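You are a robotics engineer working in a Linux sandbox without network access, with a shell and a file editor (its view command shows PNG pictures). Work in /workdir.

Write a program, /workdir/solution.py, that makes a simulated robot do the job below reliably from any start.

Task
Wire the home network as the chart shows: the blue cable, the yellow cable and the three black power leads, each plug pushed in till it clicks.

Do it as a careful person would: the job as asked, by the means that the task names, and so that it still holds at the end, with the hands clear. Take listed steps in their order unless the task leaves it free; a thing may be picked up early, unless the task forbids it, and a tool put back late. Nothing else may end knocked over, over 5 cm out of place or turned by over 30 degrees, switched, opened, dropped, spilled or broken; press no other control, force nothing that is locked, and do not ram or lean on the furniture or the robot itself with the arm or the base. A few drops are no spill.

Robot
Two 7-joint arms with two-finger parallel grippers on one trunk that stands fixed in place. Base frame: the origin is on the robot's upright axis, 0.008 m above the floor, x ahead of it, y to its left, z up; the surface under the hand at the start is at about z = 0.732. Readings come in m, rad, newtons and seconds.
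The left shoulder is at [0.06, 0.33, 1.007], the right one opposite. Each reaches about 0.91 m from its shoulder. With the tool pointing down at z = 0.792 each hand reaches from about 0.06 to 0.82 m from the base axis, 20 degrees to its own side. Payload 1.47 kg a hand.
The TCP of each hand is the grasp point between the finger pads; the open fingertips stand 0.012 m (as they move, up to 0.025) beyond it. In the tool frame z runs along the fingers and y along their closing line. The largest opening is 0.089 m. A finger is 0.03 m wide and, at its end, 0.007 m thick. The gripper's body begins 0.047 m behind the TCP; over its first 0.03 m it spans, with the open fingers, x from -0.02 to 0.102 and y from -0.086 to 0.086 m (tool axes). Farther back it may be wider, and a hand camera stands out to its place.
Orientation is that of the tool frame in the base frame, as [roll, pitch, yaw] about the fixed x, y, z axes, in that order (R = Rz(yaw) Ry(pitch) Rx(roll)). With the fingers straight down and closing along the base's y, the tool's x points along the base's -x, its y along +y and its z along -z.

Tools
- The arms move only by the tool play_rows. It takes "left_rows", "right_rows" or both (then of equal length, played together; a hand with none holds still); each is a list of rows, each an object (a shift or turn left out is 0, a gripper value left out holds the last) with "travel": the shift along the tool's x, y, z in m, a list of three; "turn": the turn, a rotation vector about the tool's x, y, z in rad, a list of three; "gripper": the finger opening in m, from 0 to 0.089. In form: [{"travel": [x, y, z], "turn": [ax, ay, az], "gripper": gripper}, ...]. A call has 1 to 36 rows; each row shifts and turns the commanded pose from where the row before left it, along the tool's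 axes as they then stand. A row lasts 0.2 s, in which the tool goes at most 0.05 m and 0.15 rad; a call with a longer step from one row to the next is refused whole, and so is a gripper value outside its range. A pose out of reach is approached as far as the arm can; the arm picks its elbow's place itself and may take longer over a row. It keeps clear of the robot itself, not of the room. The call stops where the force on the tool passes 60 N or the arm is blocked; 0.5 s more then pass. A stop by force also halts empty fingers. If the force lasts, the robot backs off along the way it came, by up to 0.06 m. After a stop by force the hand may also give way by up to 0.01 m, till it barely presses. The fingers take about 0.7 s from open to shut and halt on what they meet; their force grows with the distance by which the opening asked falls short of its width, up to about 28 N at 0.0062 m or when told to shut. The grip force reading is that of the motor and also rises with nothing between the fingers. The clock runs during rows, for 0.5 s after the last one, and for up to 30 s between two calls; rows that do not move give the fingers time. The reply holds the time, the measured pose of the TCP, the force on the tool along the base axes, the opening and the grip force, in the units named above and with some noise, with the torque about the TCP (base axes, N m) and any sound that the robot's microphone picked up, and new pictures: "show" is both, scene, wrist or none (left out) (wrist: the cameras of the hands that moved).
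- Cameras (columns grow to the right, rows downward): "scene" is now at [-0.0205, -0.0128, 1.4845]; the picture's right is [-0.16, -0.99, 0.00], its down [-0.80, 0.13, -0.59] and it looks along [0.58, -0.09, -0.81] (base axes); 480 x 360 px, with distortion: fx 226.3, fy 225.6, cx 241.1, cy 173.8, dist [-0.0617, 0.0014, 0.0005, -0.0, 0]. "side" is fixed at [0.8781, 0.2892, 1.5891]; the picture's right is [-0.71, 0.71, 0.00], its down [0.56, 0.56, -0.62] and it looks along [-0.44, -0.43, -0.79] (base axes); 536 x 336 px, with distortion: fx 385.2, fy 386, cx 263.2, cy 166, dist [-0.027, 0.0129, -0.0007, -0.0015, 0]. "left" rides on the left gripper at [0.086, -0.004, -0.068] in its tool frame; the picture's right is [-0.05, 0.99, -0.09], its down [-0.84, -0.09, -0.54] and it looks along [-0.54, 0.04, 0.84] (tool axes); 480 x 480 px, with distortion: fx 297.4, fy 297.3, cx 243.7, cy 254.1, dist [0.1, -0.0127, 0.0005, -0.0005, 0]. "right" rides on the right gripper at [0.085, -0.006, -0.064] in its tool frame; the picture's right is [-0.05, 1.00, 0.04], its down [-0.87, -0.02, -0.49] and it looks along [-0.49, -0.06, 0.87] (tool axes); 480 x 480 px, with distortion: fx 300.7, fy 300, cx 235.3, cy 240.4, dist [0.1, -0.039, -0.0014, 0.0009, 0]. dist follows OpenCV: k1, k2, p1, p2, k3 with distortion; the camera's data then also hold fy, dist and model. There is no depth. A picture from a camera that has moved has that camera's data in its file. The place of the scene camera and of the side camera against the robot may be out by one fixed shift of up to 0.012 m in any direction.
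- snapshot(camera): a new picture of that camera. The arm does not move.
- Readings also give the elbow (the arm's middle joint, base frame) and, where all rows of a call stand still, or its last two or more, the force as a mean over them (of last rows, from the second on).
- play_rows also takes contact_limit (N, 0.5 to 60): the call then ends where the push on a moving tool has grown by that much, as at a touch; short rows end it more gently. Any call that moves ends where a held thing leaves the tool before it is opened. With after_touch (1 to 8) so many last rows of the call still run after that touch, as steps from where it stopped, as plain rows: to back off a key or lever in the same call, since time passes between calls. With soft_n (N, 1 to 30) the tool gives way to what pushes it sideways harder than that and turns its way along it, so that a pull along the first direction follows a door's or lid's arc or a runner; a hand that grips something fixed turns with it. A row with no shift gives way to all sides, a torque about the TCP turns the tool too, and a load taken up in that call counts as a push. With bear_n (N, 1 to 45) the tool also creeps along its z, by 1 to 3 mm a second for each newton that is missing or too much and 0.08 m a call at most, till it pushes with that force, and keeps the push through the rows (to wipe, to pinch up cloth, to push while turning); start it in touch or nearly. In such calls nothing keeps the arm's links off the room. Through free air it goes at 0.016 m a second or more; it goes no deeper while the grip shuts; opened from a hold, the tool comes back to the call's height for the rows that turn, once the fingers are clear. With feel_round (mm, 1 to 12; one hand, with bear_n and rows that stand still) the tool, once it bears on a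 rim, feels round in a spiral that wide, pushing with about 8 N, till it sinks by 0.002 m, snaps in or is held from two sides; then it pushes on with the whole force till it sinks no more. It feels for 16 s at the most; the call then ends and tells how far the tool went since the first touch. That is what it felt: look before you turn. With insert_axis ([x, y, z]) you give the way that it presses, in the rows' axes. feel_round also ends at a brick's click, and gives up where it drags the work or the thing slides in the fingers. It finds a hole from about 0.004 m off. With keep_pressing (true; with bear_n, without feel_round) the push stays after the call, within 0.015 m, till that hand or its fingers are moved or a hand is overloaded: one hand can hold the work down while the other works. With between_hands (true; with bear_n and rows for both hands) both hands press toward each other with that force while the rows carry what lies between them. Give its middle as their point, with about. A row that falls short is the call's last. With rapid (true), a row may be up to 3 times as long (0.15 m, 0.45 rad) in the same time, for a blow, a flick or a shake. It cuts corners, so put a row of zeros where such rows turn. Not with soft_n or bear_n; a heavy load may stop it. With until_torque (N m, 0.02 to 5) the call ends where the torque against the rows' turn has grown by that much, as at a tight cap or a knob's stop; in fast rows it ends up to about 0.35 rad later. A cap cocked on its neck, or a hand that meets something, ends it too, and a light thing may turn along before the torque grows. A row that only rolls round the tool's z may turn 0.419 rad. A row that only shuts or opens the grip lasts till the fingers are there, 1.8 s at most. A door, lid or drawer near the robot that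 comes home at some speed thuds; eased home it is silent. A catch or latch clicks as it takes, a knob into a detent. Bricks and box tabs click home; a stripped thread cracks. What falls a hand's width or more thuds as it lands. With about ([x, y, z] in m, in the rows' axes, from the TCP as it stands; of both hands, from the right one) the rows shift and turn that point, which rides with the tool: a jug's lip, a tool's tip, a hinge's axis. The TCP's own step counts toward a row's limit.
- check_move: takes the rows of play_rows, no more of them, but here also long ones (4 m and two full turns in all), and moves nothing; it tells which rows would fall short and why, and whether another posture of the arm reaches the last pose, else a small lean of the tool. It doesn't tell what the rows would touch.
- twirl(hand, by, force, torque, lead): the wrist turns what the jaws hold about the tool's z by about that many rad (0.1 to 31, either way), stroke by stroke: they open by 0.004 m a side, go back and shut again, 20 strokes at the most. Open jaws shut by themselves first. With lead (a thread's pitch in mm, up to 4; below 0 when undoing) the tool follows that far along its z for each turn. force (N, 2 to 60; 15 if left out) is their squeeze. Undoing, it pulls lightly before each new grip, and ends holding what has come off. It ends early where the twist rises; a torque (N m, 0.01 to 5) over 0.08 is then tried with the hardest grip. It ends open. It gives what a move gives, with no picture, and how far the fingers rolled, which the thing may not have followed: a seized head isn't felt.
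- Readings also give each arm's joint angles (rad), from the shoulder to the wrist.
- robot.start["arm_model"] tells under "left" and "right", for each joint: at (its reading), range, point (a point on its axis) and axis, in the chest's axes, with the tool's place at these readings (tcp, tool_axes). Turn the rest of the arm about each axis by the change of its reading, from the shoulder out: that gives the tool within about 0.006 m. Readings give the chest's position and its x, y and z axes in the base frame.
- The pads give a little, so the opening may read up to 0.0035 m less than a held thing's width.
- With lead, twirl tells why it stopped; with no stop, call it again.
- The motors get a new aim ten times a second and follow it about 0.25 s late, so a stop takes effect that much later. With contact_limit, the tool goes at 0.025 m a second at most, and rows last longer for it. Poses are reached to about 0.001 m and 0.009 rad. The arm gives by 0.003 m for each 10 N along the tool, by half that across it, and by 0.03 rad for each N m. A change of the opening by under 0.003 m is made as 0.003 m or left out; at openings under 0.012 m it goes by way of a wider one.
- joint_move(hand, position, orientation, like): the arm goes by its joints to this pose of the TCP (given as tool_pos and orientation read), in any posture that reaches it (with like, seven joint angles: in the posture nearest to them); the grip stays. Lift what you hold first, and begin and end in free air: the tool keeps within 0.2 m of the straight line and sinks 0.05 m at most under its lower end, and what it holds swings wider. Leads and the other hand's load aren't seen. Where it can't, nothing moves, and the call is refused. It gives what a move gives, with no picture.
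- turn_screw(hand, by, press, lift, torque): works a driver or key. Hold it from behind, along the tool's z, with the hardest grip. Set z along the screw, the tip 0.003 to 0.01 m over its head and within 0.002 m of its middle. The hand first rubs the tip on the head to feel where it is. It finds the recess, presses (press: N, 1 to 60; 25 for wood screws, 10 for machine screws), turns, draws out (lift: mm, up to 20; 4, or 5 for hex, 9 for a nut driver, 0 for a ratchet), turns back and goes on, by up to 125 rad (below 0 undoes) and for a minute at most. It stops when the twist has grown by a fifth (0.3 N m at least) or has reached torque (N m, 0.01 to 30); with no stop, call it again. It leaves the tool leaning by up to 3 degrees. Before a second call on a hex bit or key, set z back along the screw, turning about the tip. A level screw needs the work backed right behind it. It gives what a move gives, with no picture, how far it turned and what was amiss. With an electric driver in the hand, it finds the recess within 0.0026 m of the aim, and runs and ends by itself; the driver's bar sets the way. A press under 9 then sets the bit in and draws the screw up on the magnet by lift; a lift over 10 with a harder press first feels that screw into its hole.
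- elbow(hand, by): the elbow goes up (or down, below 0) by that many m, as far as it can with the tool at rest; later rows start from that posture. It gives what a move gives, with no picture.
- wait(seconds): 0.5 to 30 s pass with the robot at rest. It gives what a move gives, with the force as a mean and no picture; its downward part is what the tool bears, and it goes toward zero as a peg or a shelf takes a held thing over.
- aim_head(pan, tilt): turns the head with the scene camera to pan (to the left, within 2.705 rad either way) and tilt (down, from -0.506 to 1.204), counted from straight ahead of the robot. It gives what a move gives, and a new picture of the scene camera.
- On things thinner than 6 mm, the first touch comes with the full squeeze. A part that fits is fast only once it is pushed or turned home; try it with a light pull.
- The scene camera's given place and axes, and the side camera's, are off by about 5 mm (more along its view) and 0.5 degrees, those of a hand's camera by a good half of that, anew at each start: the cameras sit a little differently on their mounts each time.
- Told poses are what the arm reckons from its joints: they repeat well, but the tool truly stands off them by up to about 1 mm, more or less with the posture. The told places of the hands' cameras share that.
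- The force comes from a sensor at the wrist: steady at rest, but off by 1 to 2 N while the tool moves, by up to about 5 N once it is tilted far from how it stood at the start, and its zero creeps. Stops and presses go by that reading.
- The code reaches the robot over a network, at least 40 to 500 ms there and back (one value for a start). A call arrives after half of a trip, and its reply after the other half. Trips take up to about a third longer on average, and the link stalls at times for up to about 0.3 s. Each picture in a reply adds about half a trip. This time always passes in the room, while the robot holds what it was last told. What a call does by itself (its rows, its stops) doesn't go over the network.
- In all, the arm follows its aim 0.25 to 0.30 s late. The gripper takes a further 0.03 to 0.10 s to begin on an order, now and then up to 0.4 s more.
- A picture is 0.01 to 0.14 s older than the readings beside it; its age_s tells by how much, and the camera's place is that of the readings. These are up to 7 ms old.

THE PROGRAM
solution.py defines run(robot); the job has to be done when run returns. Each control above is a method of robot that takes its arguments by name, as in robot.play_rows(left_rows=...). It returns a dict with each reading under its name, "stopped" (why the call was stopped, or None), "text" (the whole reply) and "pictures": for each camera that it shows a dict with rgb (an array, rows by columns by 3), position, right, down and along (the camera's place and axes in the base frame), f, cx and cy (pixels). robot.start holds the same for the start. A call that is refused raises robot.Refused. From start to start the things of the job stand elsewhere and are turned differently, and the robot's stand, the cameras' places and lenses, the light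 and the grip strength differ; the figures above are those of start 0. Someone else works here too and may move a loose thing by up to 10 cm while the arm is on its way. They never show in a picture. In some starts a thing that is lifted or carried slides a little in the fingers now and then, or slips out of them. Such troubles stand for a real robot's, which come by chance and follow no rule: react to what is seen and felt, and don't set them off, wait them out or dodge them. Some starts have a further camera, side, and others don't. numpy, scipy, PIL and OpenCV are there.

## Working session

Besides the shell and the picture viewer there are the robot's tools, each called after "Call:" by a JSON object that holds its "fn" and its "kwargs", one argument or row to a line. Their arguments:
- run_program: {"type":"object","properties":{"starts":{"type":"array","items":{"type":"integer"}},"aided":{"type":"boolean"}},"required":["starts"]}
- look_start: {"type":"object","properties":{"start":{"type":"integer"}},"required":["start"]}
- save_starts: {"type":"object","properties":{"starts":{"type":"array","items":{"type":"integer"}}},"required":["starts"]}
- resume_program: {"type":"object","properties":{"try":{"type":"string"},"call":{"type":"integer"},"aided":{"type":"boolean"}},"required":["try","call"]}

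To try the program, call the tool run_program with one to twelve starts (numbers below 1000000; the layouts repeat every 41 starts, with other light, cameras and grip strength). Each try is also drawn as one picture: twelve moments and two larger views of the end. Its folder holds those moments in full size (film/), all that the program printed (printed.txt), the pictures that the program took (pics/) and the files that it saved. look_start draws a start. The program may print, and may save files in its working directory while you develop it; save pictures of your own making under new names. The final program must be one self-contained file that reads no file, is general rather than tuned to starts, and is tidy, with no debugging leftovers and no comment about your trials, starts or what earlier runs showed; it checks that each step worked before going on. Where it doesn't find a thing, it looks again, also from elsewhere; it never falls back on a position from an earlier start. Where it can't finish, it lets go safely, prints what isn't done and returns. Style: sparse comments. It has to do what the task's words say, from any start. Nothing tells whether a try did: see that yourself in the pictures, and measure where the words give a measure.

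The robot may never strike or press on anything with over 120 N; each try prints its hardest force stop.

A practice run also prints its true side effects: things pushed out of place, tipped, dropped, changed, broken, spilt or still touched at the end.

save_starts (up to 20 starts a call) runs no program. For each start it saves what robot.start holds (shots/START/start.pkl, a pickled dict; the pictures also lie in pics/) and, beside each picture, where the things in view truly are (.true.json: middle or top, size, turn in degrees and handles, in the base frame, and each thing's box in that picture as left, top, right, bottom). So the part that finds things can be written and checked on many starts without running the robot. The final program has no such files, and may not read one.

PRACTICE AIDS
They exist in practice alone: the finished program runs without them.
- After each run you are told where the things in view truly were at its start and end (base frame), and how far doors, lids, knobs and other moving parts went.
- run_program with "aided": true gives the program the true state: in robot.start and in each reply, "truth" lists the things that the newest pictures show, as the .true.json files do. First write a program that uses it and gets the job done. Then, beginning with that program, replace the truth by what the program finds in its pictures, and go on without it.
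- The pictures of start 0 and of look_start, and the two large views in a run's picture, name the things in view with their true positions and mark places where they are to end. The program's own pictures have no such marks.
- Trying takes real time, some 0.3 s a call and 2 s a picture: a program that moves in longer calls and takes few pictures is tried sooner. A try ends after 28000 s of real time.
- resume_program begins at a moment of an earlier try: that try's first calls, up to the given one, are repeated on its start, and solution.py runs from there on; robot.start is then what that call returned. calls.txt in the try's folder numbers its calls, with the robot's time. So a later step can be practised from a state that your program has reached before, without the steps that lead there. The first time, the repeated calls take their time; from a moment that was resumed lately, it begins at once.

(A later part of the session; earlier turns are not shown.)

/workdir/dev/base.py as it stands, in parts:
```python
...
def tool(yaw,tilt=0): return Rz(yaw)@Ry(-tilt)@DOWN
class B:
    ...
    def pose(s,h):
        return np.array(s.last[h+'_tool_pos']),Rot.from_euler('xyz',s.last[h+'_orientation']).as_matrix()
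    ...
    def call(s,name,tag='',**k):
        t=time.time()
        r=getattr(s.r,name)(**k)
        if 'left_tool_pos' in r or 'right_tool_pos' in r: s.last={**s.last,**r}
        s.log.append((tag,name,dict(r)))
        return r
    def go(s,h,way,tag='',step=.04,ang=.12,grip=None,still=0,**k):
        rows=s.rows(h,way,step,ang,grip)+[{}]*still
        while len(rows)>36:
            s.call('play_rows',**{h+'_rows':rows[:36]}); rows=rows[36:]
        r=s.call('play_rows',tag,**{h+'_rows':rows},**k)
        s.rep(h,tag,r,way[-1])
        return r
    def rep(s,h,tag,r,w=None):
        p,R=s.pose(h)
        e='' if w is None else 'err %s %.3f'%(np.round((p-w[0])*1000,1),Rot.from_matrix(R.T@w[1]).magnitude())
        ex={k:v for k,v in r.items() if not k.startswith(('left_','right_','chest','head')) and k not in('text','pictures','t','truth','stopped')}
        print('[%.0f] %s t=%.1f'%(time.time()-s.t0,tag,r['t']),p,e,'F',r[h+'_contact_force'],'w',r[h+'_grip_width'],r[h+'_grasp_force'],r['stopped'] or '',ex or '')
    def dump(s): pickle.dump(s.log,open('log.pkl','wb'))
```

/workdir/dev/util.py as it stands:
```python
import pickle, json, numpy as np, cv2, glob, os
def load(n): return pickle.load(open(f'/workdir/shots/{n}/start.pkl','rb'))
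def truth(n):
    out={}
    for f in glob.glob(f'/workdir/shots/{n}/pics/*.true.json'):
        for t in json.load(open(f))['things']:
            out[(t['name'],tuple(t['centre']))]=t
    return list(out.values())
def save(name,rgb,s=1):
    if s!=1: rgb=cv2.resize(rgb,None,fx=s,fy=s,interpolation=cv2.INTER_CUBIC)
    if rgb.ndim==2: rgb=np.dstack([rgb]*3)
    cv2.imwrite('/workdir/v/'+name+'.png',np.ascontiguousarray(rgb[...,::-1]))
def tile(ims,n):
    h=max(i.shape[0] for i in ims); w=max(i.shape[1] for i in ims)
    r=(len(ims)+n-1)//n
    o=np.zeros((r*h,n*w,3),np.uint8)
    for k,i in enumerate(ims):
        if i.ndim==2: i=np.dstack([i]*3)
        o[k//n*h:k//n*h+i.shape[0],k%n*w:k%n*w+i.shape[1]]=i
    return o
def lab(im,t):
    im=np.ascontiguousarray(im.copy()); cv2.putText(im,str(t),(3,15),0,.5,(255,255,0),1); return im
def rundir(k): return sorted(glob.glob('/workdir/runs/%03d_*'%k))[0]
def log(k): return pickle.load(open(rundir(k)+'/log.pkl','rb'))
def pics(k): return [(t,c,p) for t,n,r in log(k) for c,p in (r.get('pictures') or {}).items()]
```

View /workdir/v/a.png

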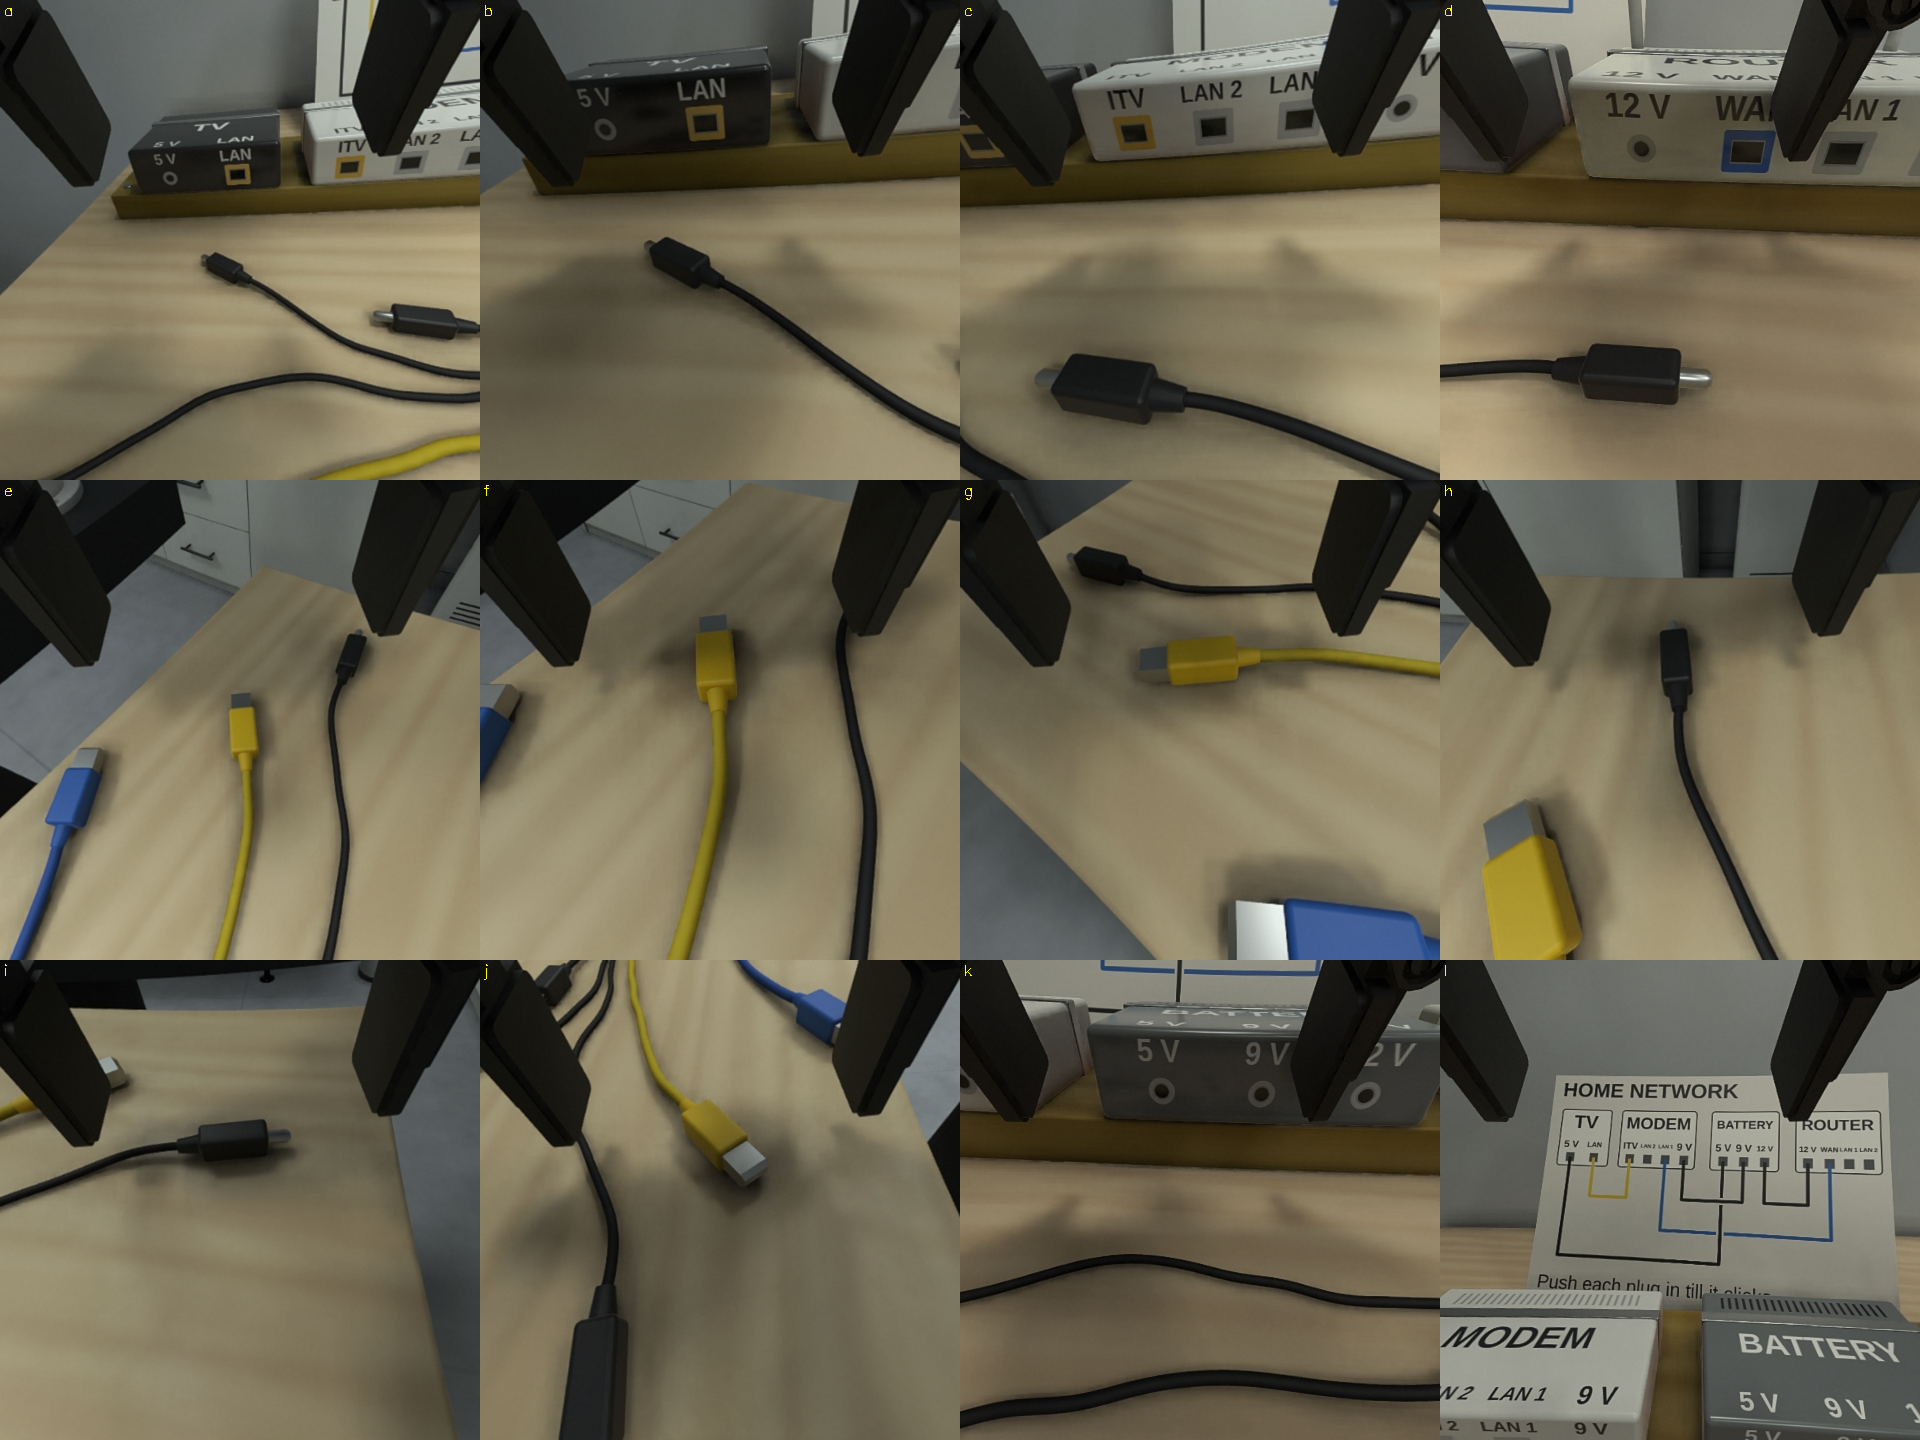

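View /workdir/runs/004_start0/film.png

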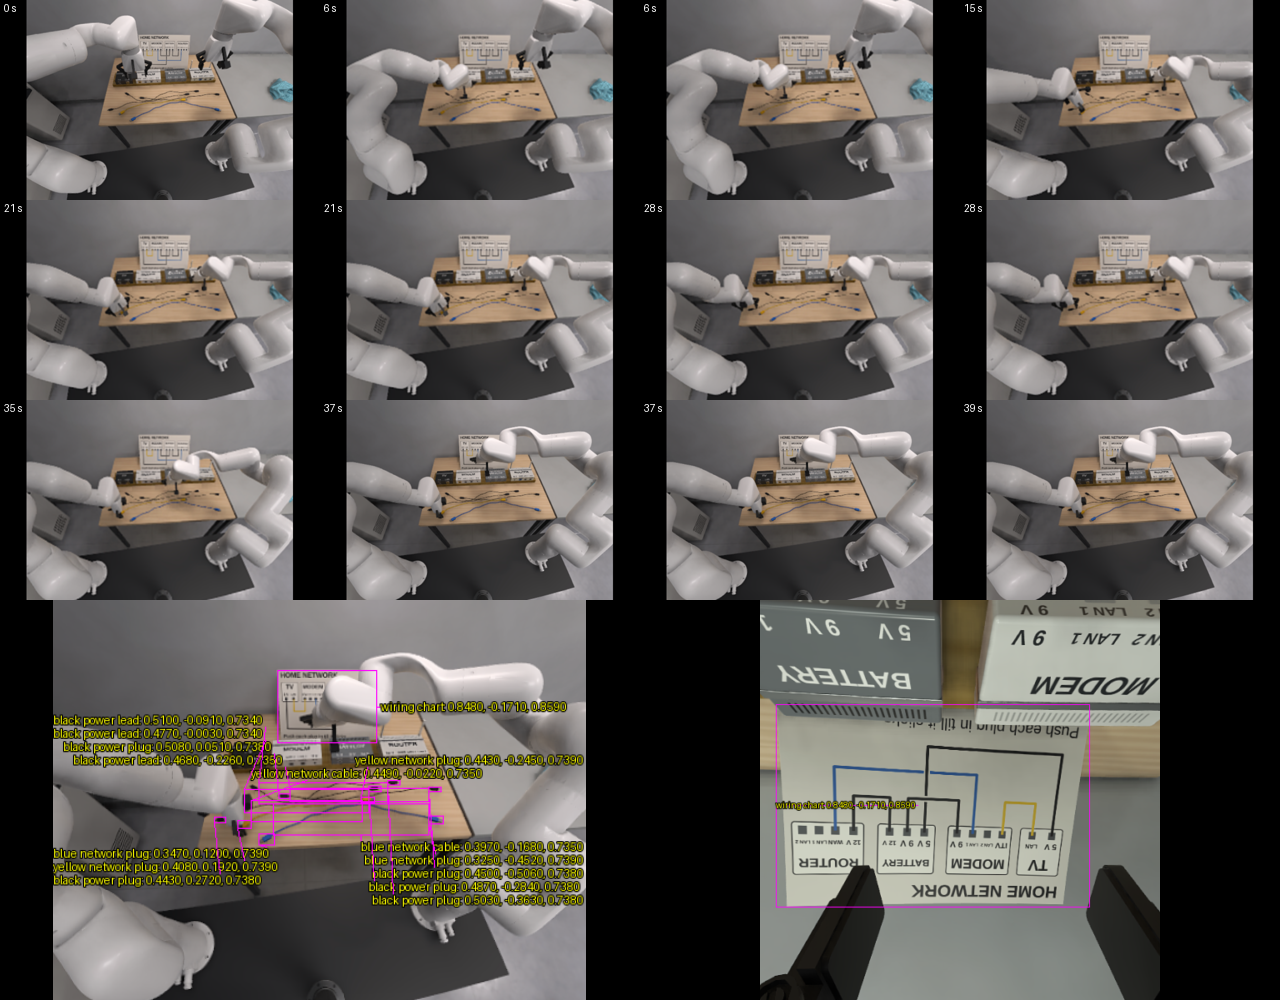

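```bash
cd /workdir/dev; cat >> util.py <<'E'
class Cam:
    def __init__(s,p):
        s.rgb=p['rgb']; s.o=np.array(p['position'],float)
        R=np.array([p['right'],p['down'],p['along']],float); u,_,vt=np.linalg.svd(R); s.R=u@vt
        s.K=np.array([[p['f'],0,p['cx']],[0,p.get('fy',p['f']),p['cy']],[0,0,1.]]); s.d=np.array(p.get('dist',[0]*5),float)
    def px(s,P):
        c=(np.asarray(P,float)-s.o)@s.R.T
        z=np.maximum(c[...,2],1e-3); x=c[...,0]/z; y=c[...,1]/z; r=np.minimum(x*x+y*y,2.2)
        k1,k2,p1,p2,k3=s.d; g=1+r*(k1+r*(k2+r*k3))
        u=x*g+2*p1*x*y+p2*(r+2*x*x); v=y*g+p1*(r+2*y*y)+2*p2*x*y
        return np.stack([s.K[0,0]*u+s.K[0,2],s.K[1,1]*v+s.K[1,2]],-1)
    def ray(s,uv):
        n=cv2.undistortPoints(np.array(uv,float).reshape(-1,1,2),s.K,s.d).reshape(-1,2)
        d=np.c_[n,np.ones(len(n))]@s.R; d/=np.linalg.norm(d,axis=1)[:,None]
        return d.reshape(np.shape(uv)[:-1]+(3,))
    def sample(s,P,img=None):
        m=s.px(P).astype(np.float32)
        return cv2.remap(s.rgb if img is None else img,m[...,0],m[...,1],cv2.INTER_CUBIC)
def tri(obs):
    A=np.zeros((3,3)); b=np.zeros(3)
    for c,uv in obs:
        d=c.ray(uv); M=np.eye(3)-np.outer(d,d); A+=M; b+=M@c.o
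    P=np.linalg.solve(A,b)
    return P,[np.round(c.px(P)-uv,1) for c,uv in obs]
def grid(o,u,v,us,vs): return np.asarray(o)+np.asarray(us)[None,:,None]*np.asarray(u)+np.asarray(vs)[:,None,None]*np.asarray(v)
E
python3 -c "
from util import *
C={t:Cam(p) for t,c,p in pics(4) if c in('left','right')}
s=load(0); L=Cam(s['pictures']['left']); R=Cam(s['pictures']['right'])
f=lambda x,y:np.array([479-x,479-y])
a=tri([(C['a'],f(170,178)),(C['b'],f(125,129)),(L,f(253/2,384/2))]);print(a)
print(tri([(C['a'],f(238,174)),(C['b'],f(225,123)),(L,f(342/2,383/2))]))
b=tri([(C['d'],f(201,149)),(R,f((1475-960)/2,404/2))]);print(b)
print(tri([(C['k'],f(301,134)),(R,f((1288-960)/2,390/2))]))
a=a[0];b=b[0];u=b-a;u[2]=0;print(np.linalg.norm(u));u/=np.linalg.norm(u);print(np.degrees(np.arctan2(u[1],u[0])))
G=grid(a,u,[0,0,1],np.arange(-.06,.74,.00042),np.arange(.05,-.05,-.00042))
save('a',np.vstack([L.sample(G),R.sample(G),np.maximum(C['b'].sample(G),C['d'].sample(G)),C['c'].sample(G),C['k'].sample(G)]))
"
```

```text
(array([0.64086641, 0.20444533, 0.77984816]), [array([0.6, 0.6]), array([-0.6, -0.6]), array([-0.2, -0.2])])
(array([0.63444694, 0.14353006, 0.7799674 ]), [array([0.9, 0.4]), array([-0.5, -0.2]), array([-0.4, -0.2])])
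(array([ 0.58302129, -0.36544317,  0.7789766 ]), [array([-0.8,  0.3]), array([ 0.2, -0.1])])
(array([ 0.600984  , -0.22319245,  0.77663194]), [array([-2.8, -2.1]), array([1. , 0.6])])
0.5728166933852658
-95.7958162995094
```

View /workdir/v/a.png

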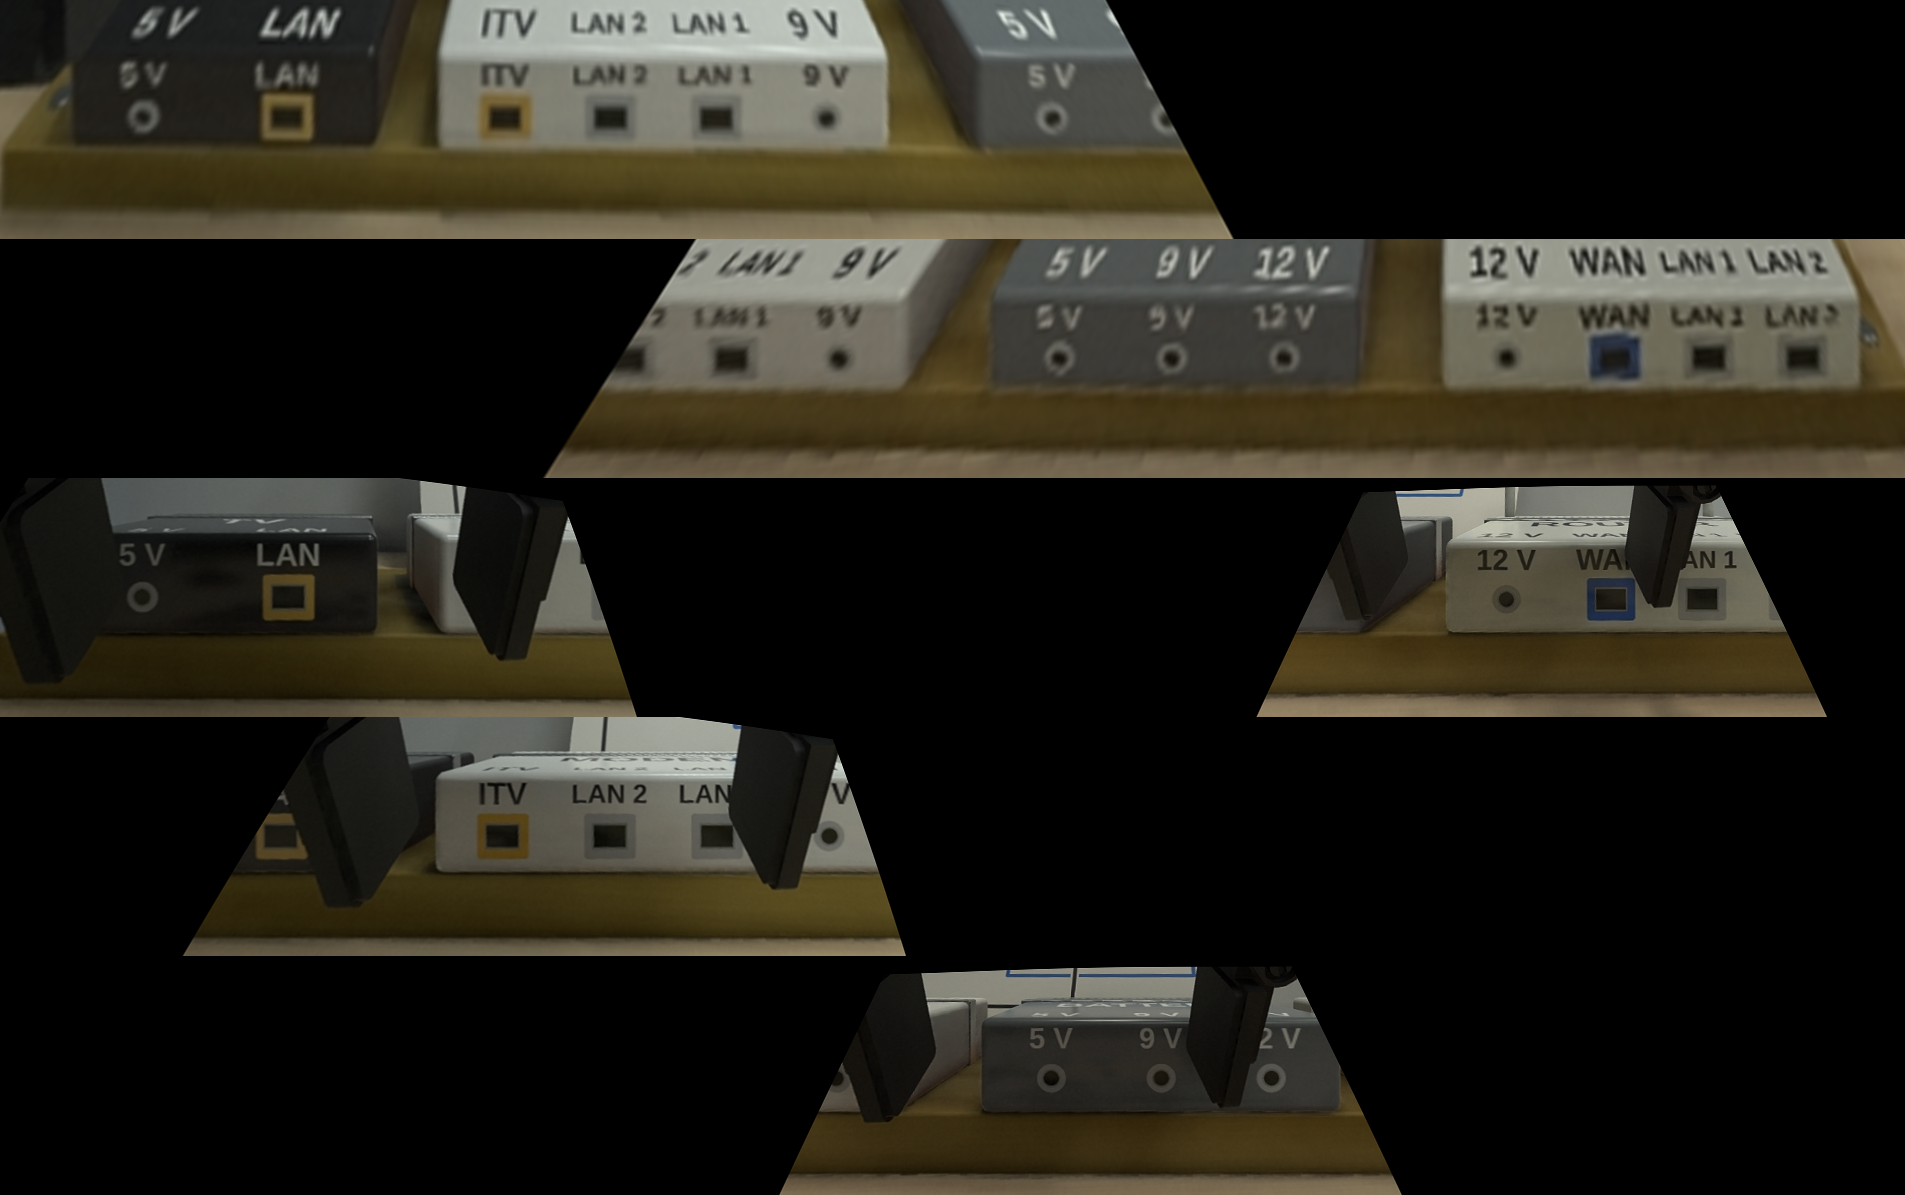

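```bash
cd /workdir; sed -i "s/not k.startswith(('left_','right_','chest','head'))/not k.startswith(('left','right','chest','head'))/" dev/base.py; cat dev/base.py > solution.py; cat >> solution.py <<'E'
def run(robot):
    b=B(robot); h='left'
    try:
        for w,t in ((0,0),(.015,0),(.026,0),(.045,0),(.089,0),(.015,.35),(.015,.5)):
            R=tool(.3,t)
            b.go(h,[([.36,-.03,.768],R)],'up',grip=w,still=4,show='wrist')
            b.go(h,[([.36,-.03,.738],R)],'touch %s %s'%(w,t),step=.001,contact_limit=3)
            r=b.call('wait',seconds=.5); b.rep(h,'  w',r)
            b.go(h,[([.36,-.03,.775],R)],'up')
        yaw=np.radians(123); R=tool(yaw,.35); a=np.array([np.cos(yaw),np.sin(yaw),0])
        c=np.array([.408,.192,.7385])
        tip=c-a*.005; tip[2]=.732+.0015+.005
        p=tip-R[:,2]*.0245
        b.go(h,[([.36,-.03,.82],tool(.3,.35)),(p+[0,0,.04],R)],'above',grip=.089,still=3,show='wrist')
        b.go(h,[(p+[0,0,.03],R)],'above',grip=.028,still=3,show='wrist')
        b.go(h,[(p,R)],'down',step=.004,contact_limit=5,show='wrist')
        r=b.call('play_rows','shut',left_rows=[{'gripper':0},{},{}],show='wrist'); b.rep(h,'shut',r)
        S=tool(np.radians(-5.8),.35); n=np.array([np.cos(-.101),np.sin(-.101),0])
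        off=R.T@(c+a*.025-p)
        sock=np.array([.6345,.1435,.7795])
        q=sock-S@off
        b.go(h,[(p+[0,0,.06],R),(q-n*.06+[0,0,.01],S)],'carry',step=.02,still=2,show='both')
        b.go(h,[(q-n*.01,S)],'pre',step=.02,still=2,show='both')
        r=b.go(h,[(q+n*.014,S)],'in',step=.001,contact_limit=5,show='wrist')
        r=b.call('wait',seconds=.5); b.rep(h,'  w',r)
        print('depth',(b.pose(h)[0]-q)@n)
        r=b.call('play_rows','feel',left_rows=[{}]*5,bear_n=25,feel_round=4,insert_axis=(S.T@n).tolist(),show='wrist'); b.rep(h,'feel',r)
        print(r['text'])
        print('depth',(b.pose(h)[0]-q)@n, b.pose(h)[0]-q)
    finally:
        b.dump()
E
```

```text
(no output)
```

Call:
{"fn": "run_program", "kwargs": {
  "starts": [0]
}}

```text
start 0: the program ran to its end; ended at 88 s after 37 calls; force stops 0; side effects: net lead yellow a is still touched; picture: runs/005_start0/film.png
truly, at the start (base frame, m): blue network cable middle [0.397, -0.168, 0.735]; blue network plug middle [0.347, 0.12, 0.739], turned 26.0 degrees; blue network plug middle [0.325, -0.452, 0.739], turned 153.0 degrees; yellow network cable middle [0.449, -0.022, 0.735]; yellow network plug middle [0.408, 0.192, 0.739], turned 33.0 degrees; yellow network plug middle [0.443, -0.245, 0.739], turned 175.0 degrees; black power lead middle [0.468, -0.226, 0.735]; black power plug middle [0.508, 0.051, 0.738], turned -13.0 degrees; black power plug middle [0.45, -0.506, 0.738], turned 164.0 degrees; black power lead middle [0.477, -0.003, 0.734]; black power plug middle [0.443, 0.272, 0.738], turned 5.0 degrees; black power plug middle [0.487, -0.284, 0.738], turned -178.0 degrees; black power lead middle [0.51, -0.091, 0.734]; black power plug middle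 [0.562, 0.158, 0.738], turned -40.0 degrees; black power plug middle [0.503, -0.363, 0.738], turned 173.0 degrees
truly, at the end (base frame, m): blue network cable middle [0.397, -0.168, 0.735]; blue network plug middle [0.347, 0.12, 0.739], turned 26.0 degrees; blue network plug middle [0.325, -0.452, 0.739], turned 153.0 degrees; yellow network cable middle [0.481, 0.022, 0.747]; yellow network plug middle [0.625, 0.145, 0.777], turned -96.0 degrees; yellow network plug middle [0.441, -0.185, 0.739], turned -177.0 degrees; black power lead middle [0.468, -0.226, 0.735]; black power plug middle [0.508, 0.051, 0.738], turned -13.0 degrees; black power plug middle [0.45, -0.506, 0.738], turned 165.0 degrees; black power lead middle [0.477, -0.003, 0.734]; black power plug middle [0.443, 0.272, 0.738], turned 5.0 degrees; black power plug middle [0.487, -0.284, 0.738], turned -178.0 degrees; black power lead middle [0.51, -0.091, 0.734]; black power plug middle [0.562, 0.158, 0.738], turned -40.0 degrees; black power plug middle [0.503, -0.363, 0.738], turned 173.0 degrees; wiring chart middle [0.848, -0.171, 0.859], turned -100.0 degrees
53 0.1804 0.7611] err [ 0.  -0.4 -0.4] 0.007 F [0.4, 0.1, 0.6] w 0.0284 0.2  
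[48] shut t=69.2 [0.4154 0.1803 0.7614]  F [0.8, -0.1, 0.7] w 0.0152 28.2  
[65] carry t=75.3 [0.5361 0.1532 0.8122] err [-0.5 -0.2 -0.3] 0.006 F [0.1, 0.0, -0.3] w 0.0152 27.6  
[71] pre t=77.5 [0.5865 0.1482 0.8021] err [ 0.2 -0.2 -0.4] 0.003 F [-0.1, -0.2, -0.3] w 0.0152 27.2  
[81] in t=82.5 [0.5996 0.1465 0.8006] err [-10.6   0.5  -1.9] 0.008 F [-0.8, -0.1, -1.6] w 0.0152 27.6 stopped in row 19 (left hand): the force on the tool changed by as much as was asked; the commanded pose now lies on the row's line, as far along as the tool got {'stopped in row 19 (left hand)': "the force on the tool changed by as much as was asked; the commanded pose now lies on the row's line, as far along as the tool got"}
[83]   w t=83.9 [0.5989 0.1465 0.8018]  F [-2.3, -0.3, -2.4] w 0.0152 28.2  
depth 0.0026799336589419676
[92] feel t=87.6 [0.6117 0.1456 0.7998]  F [-2.3, 0.3, -1.8] w 0.0152 27.7 stopped in row 5 (left hand): it sank and bears again, or is held from two sides; the commanded pose is now the measured one {'the left tool went since the first touch': [0.0121, -0.0009, -0.0012], 'heard': 'snap', 'stopped in row 5 (left hand)': 'it sank and bears again, or is held from two sides; the commanded pose is now the measured one'}
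t: 87.6
left_tool_pos: [0.6117, 0.1456, 0.7998]
left_orientation: [3.133, 0.312, 3.035]
left_contact_force: [-2.3, 0.3, -1.8]
left_mean force: [-9.84, 1.14, -0.71]
left_ft_torque: [-0.02, 0.03, 0.04]
left_grip_width: 0.0152
left_grasp_force: 27.7
left_joint angles: [0.199, 0.457, 0.122, 2.063, -0.372, 0.342, -2.613]
left_elbow: [0.2309, 0.2891, 1.2469]
right_tool_pos: [0.3941, -0.3122, 1.0846]
right_orientation: [3.141, 0.0, -3.141]
right_contact_force: [-0.1, -0.1, 0.1]
right_mean force: [-0.17, -0.21, 0.06]
right_ft_torque: [0.0, -0.02, 0.0]
right_grip_width: 0.0889
right_grasp_force: 0.1
right_joint angles: [1.356, -0.887, -0.796, 2.114, -0.593, 1.709, -2.452]
right_elbow: [0.0531, -0.537, 1.221]
left joints allow a turn about the tool's z of: [0.873, -6.283]
the left tool went since the first touch: [0.0121, -0.0009, -0.0012]
chest position: [-0.0002, -0.0001, 1.007]
chest axes: [[1.0, 0.0, 0.0], [0.0, 1.0, 0.0], [0.0, 0.0, 1.0]]
head pan, tilt: [-0.155, 0.939]
heard: snap
stopped in row 5 (left hand): it sank and bears again, or is held from two sides; the commanded pose is now the measured one
depth 0.015505448272611112 [ 0.01540441 -0.00178066 -0.00271463]
```

```bash
cd /workdir; cut -c1-130 runs/005_start0/printed.txt | grep -v " up " | head -24; cd dev; python3 -c "
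from util import *
P=[lab(p['rgb'][::-1,::-1] if c!='scene' else p['rgb'],t) for t,c,p in pics(5) if c in('left','right','scene')]
print(len(P))
save('a',tile([P[0]]+P[7:14]+P[15:],4))
"
```

```text
[4] touch 0 0 t=6.3 [ 0.36   -0.0298  0.7568] err [ 0.   0.2 18.8] 0.003 F [-0.2, -0.1, 0.1] w 0.0 22.8 stopped in row 12 (left ha
[5]   w t=7.7 [ 0.36   -0.0299  0.7568]  F [-0.2, -0.1, 0.0] w 0.0 22.4  
[10] touch 0.015 0 t=14.0 [ 0.3599 -0.0298  0.7577] err [-0.1  0.2 19.7] 0.003 F [0.2, -0.3, 0.2] w 0.0147 0.0 stopped in row 12 (
[11]   w t=15.4 [ 0.36   -0.0298  0.7577]  F [0.3, -0.3, 0.3] w 0.0147 0.1  
[15] touch 0.026 0 t=21.8 [ 0.3597 -0.0297  0.7574] err [-0.3  0.3 19.4] 0.004 F [0.1, -0.4, 0.1] w 0.026 0.0 stopped in row 12 (l
[16]   w t=23.1 [ 0.3597 -0.0297  0.7574]  F [0.2, -0.2, 0.0] w 0.026 0.1  
[21] touch 0.045 0 t=30.0 [ 0.3605 -0.03    0.7562] err [ 0.5  0.  18.2] 0.002 F [0.2, -0.2, 0.5] w 0.0449 0.0 stopped in row 15 (
[22]   w t=31.3 [ 0.3604 -0.0299  0.7562]  F [0.1, -0.2, 0.3] w 0.0449 0.0  
[27] touch 0.089 0 t=40.4 [ 0.361  -0.03    0.7449] err [1.  0.  6.9] 0.006 F [0.1, -0.1, 0.5] w 0.0889 0.2 stopped in row 25 (lef
[28]   w t=41.8 [ 0.361 -0.03   0.745]  F [0.0, -0.1, 0.4] w 0.0889 0.3  
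[32] touch 0.015 0.35 t=48.1 [ 0.3601 -0.0302  0.7612] err [ 0.1 -0.2 23.2] 0.007 F [0.0, -0.1, 0.8] w 0.0143 0.2 stopped in row 1
[33]   w t=49.5 [ 0.3601 -0.0303  0.7612]  F [0.0, -0.3, 0.5] w 0.0147 0.1  
[37] touch 0.015 0.5 t=55.3 [ 0.3602 -0.0299  0.7618] err [ 0.2  0.1 23.8] 0.005 F [0.1, -0.4, 0.4] w 0.0147 0.0 stopped in row 9 
[38]   w t=56.7 [ 0.3602 -0.0299  0.7618]  F [0.0, -0.3, 0.2] w 0.0147 0.1  
[43] above t=62.8 [0.4156 0.1803 0.8025] err [ 0.3 -0.5  1. ] 0.003 F [0.4, -0.2, -0.1] w 0.0884 0.2  
[44] above t=64.6 [0.4152 0.1803 0.7918] err [-0.1 -0.5  0.3] 0.004 F [0.4, -0.1, 0.0] w 0.0284 0.1  
[46] down t=67.2 [0.4153 0.1804 0.7611] err [ 0.  -0.4 -0.4] 0.007 F [0.4, 0.1, 0.6] w 0.0284 0.2  
[48] shut t=69.2 [0.4154 0.1803 0.7614]  F [0.8, -0.1, 0.7] w 0.0152 28.2  
[65] carry t=75.3 [0.5361 0.1532 0.8122] err [-0.5 -0.2 -0.3] 0.006 F [0.1, 0.0, -0.3] w 0.0152 27.6  
[71] pre t=77.5 [0.5865 0.1482 0.8021] err [ 0.2 -0.2 -0.4] 0.003 F [-0.1, -0.2, -0.3] w 0.0152 27.2  
[81] in t=82.5 [0.5996 0.1465 0.8006] err [-10.6   0.5  -1.9] 0.008 F [-0.8, -0.1, -1.6] w 0.0152 27.6 stopped in row 19 (left han
[83]   w t=83.9 [0.5989 0.1465 0.8018]  F [-2.3, -0.3, -2.4] w 0.0152 28.2  
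depth 0.0026799336589419676
[92] feel t=87.6 [0.6117 0.1456 0.7998]  F [-2.3, 0.3, -1.8] w 0.0152 27.7 stopped in row 5 (left hand): it sank and bears again, 
17
```

View /workdir/v/a.png

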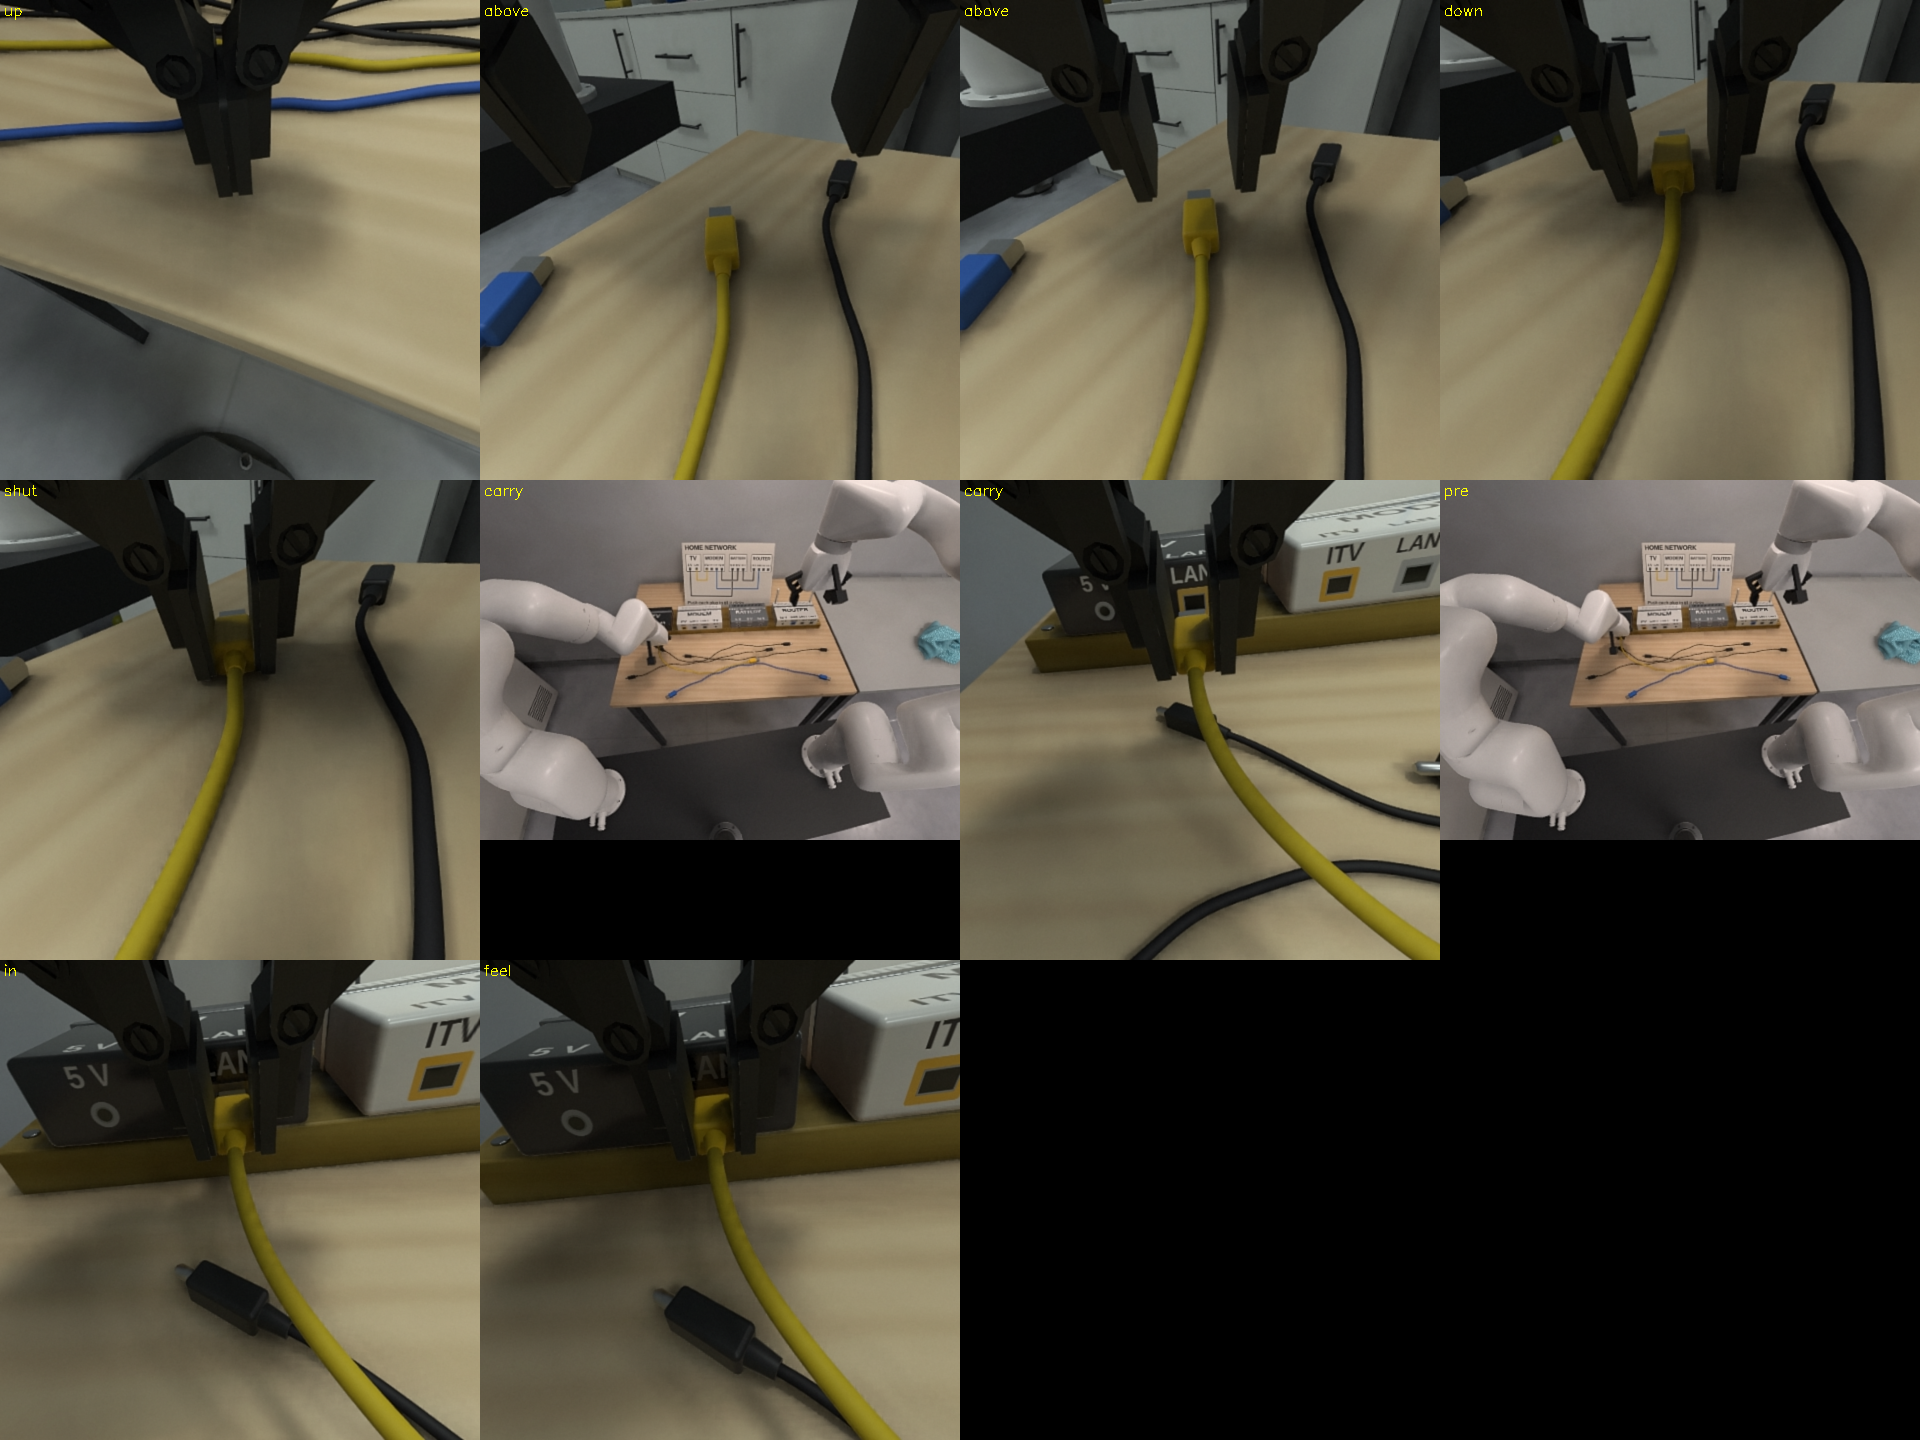

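```bash
cd /workdir/dev; cat >> util.py <<'E'
from scipy.spatial.transform import Rotation as Rot
def pose(r,h): return np.array(r[h+'_tool_pos']),Rot.from_euler('xyz',r[h+'_orientation']).as_matrix()
STARTS=[n for n in range(41) if n!=8]
E
python3 -c "
from util import *
ims=[]
L=[r for t,n,r in log(4) if 'left' in (r.get('pictures') or {})]
for r,h in ((L[5],'left'),(L[7],'left'),(load(3),'right')):
    c=Cam(r['pictures'][h]);p,R=pose(r,h);w=r[h+'_grip_width']
    g=lambda im:(255*(np.clip(im/160,0,1))**.5).astype(np.uint8)
    for sg in (1,-1):
        G=grid([0,sg*w/2,0],[1,0,0],[0,0,1],np.arange(-.025,.025,.000125),np.arange(-.03,.02,.000125))
        ims.append(g(c.sample(G@R.T+p)))
    for sg in (1,-1):
        G=grid([.015,sg*w/2,0],[0,sg,0],[0,0,1],np.arange(-.025,.025,.000125),np.arange(-.03,.02,.000125))
        ims.append(g(c.sample(G@R.T+p)))
for im in ims:
    for k in range(0,400,40):
        im[k,::4]=(255,0,0) if k==240 else (0,160,255); im[::4,k]=(255,0,0) if k==200 else (0,160,255)
save('a',tile(ims,4))
for h in ('left','right'):
    A=[]
    for n in STARTS:
        r=load(n);c=Cam(r['pictures'][h]);p,R=pose(r,h)
        A.append(np.r_[R.T@(c.o-p),c.R[2]@R,c.K[0,0],p,c.rgb.shape[:2],r[h+'_grip_width'],r[h+'_elbow'][2],r[h+'_joint angles'][6],R[0,0]])
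    A=np.array(A);np.set_printoptions(precision=4,suppress=True,linewidth=200);print(A.mean(0),A.min(0),A.max(0),sep='\n')
"
```

```text
[  0.0886   0.0002  -0.0655  -0.509   -0.0003   0.8587 298.51     0.3997   0.1458   1.0742 480.     480.       0.0888   1.2894  -2.4948  -1.    ]
[  0.0822  -0.0055  -0.0691  -0.5745  -0.0629   0.8167 260.8      0.3391   0.0333   1.0061 480.     480.       0.0887   1.2039  -2.766   -1.    ]
[  0.094    0.006   -0.0629  -0.4428   0.0644   0.8949 339.8      0.4905   0.301    1.1284 480.     480.       0.089    1.304   -2.267   -1.    ]
[  0.0874   0.0006  -0.0666  -0.5097  -0.0104   0.858  295.22     0.4056  -0.1913   1.0782 480.     480.       0.0888   1.2754  -2.33    -1.    ]
[  0.0814  -0.0057  -0.0703  -0.582   -0.0683   0.8127 259.6      0.3395  -0.4076   1.0244 480.     480.       0.0887   1.2201  -2.639   -1.    ]
[  0.0944   0.0069  -0.0629  -0.4378   0.0662   0.8981 349.7      0.5398  -0.0479   1.1298 480.     480.       0.089    1.305    2.615   -1.    ]
```

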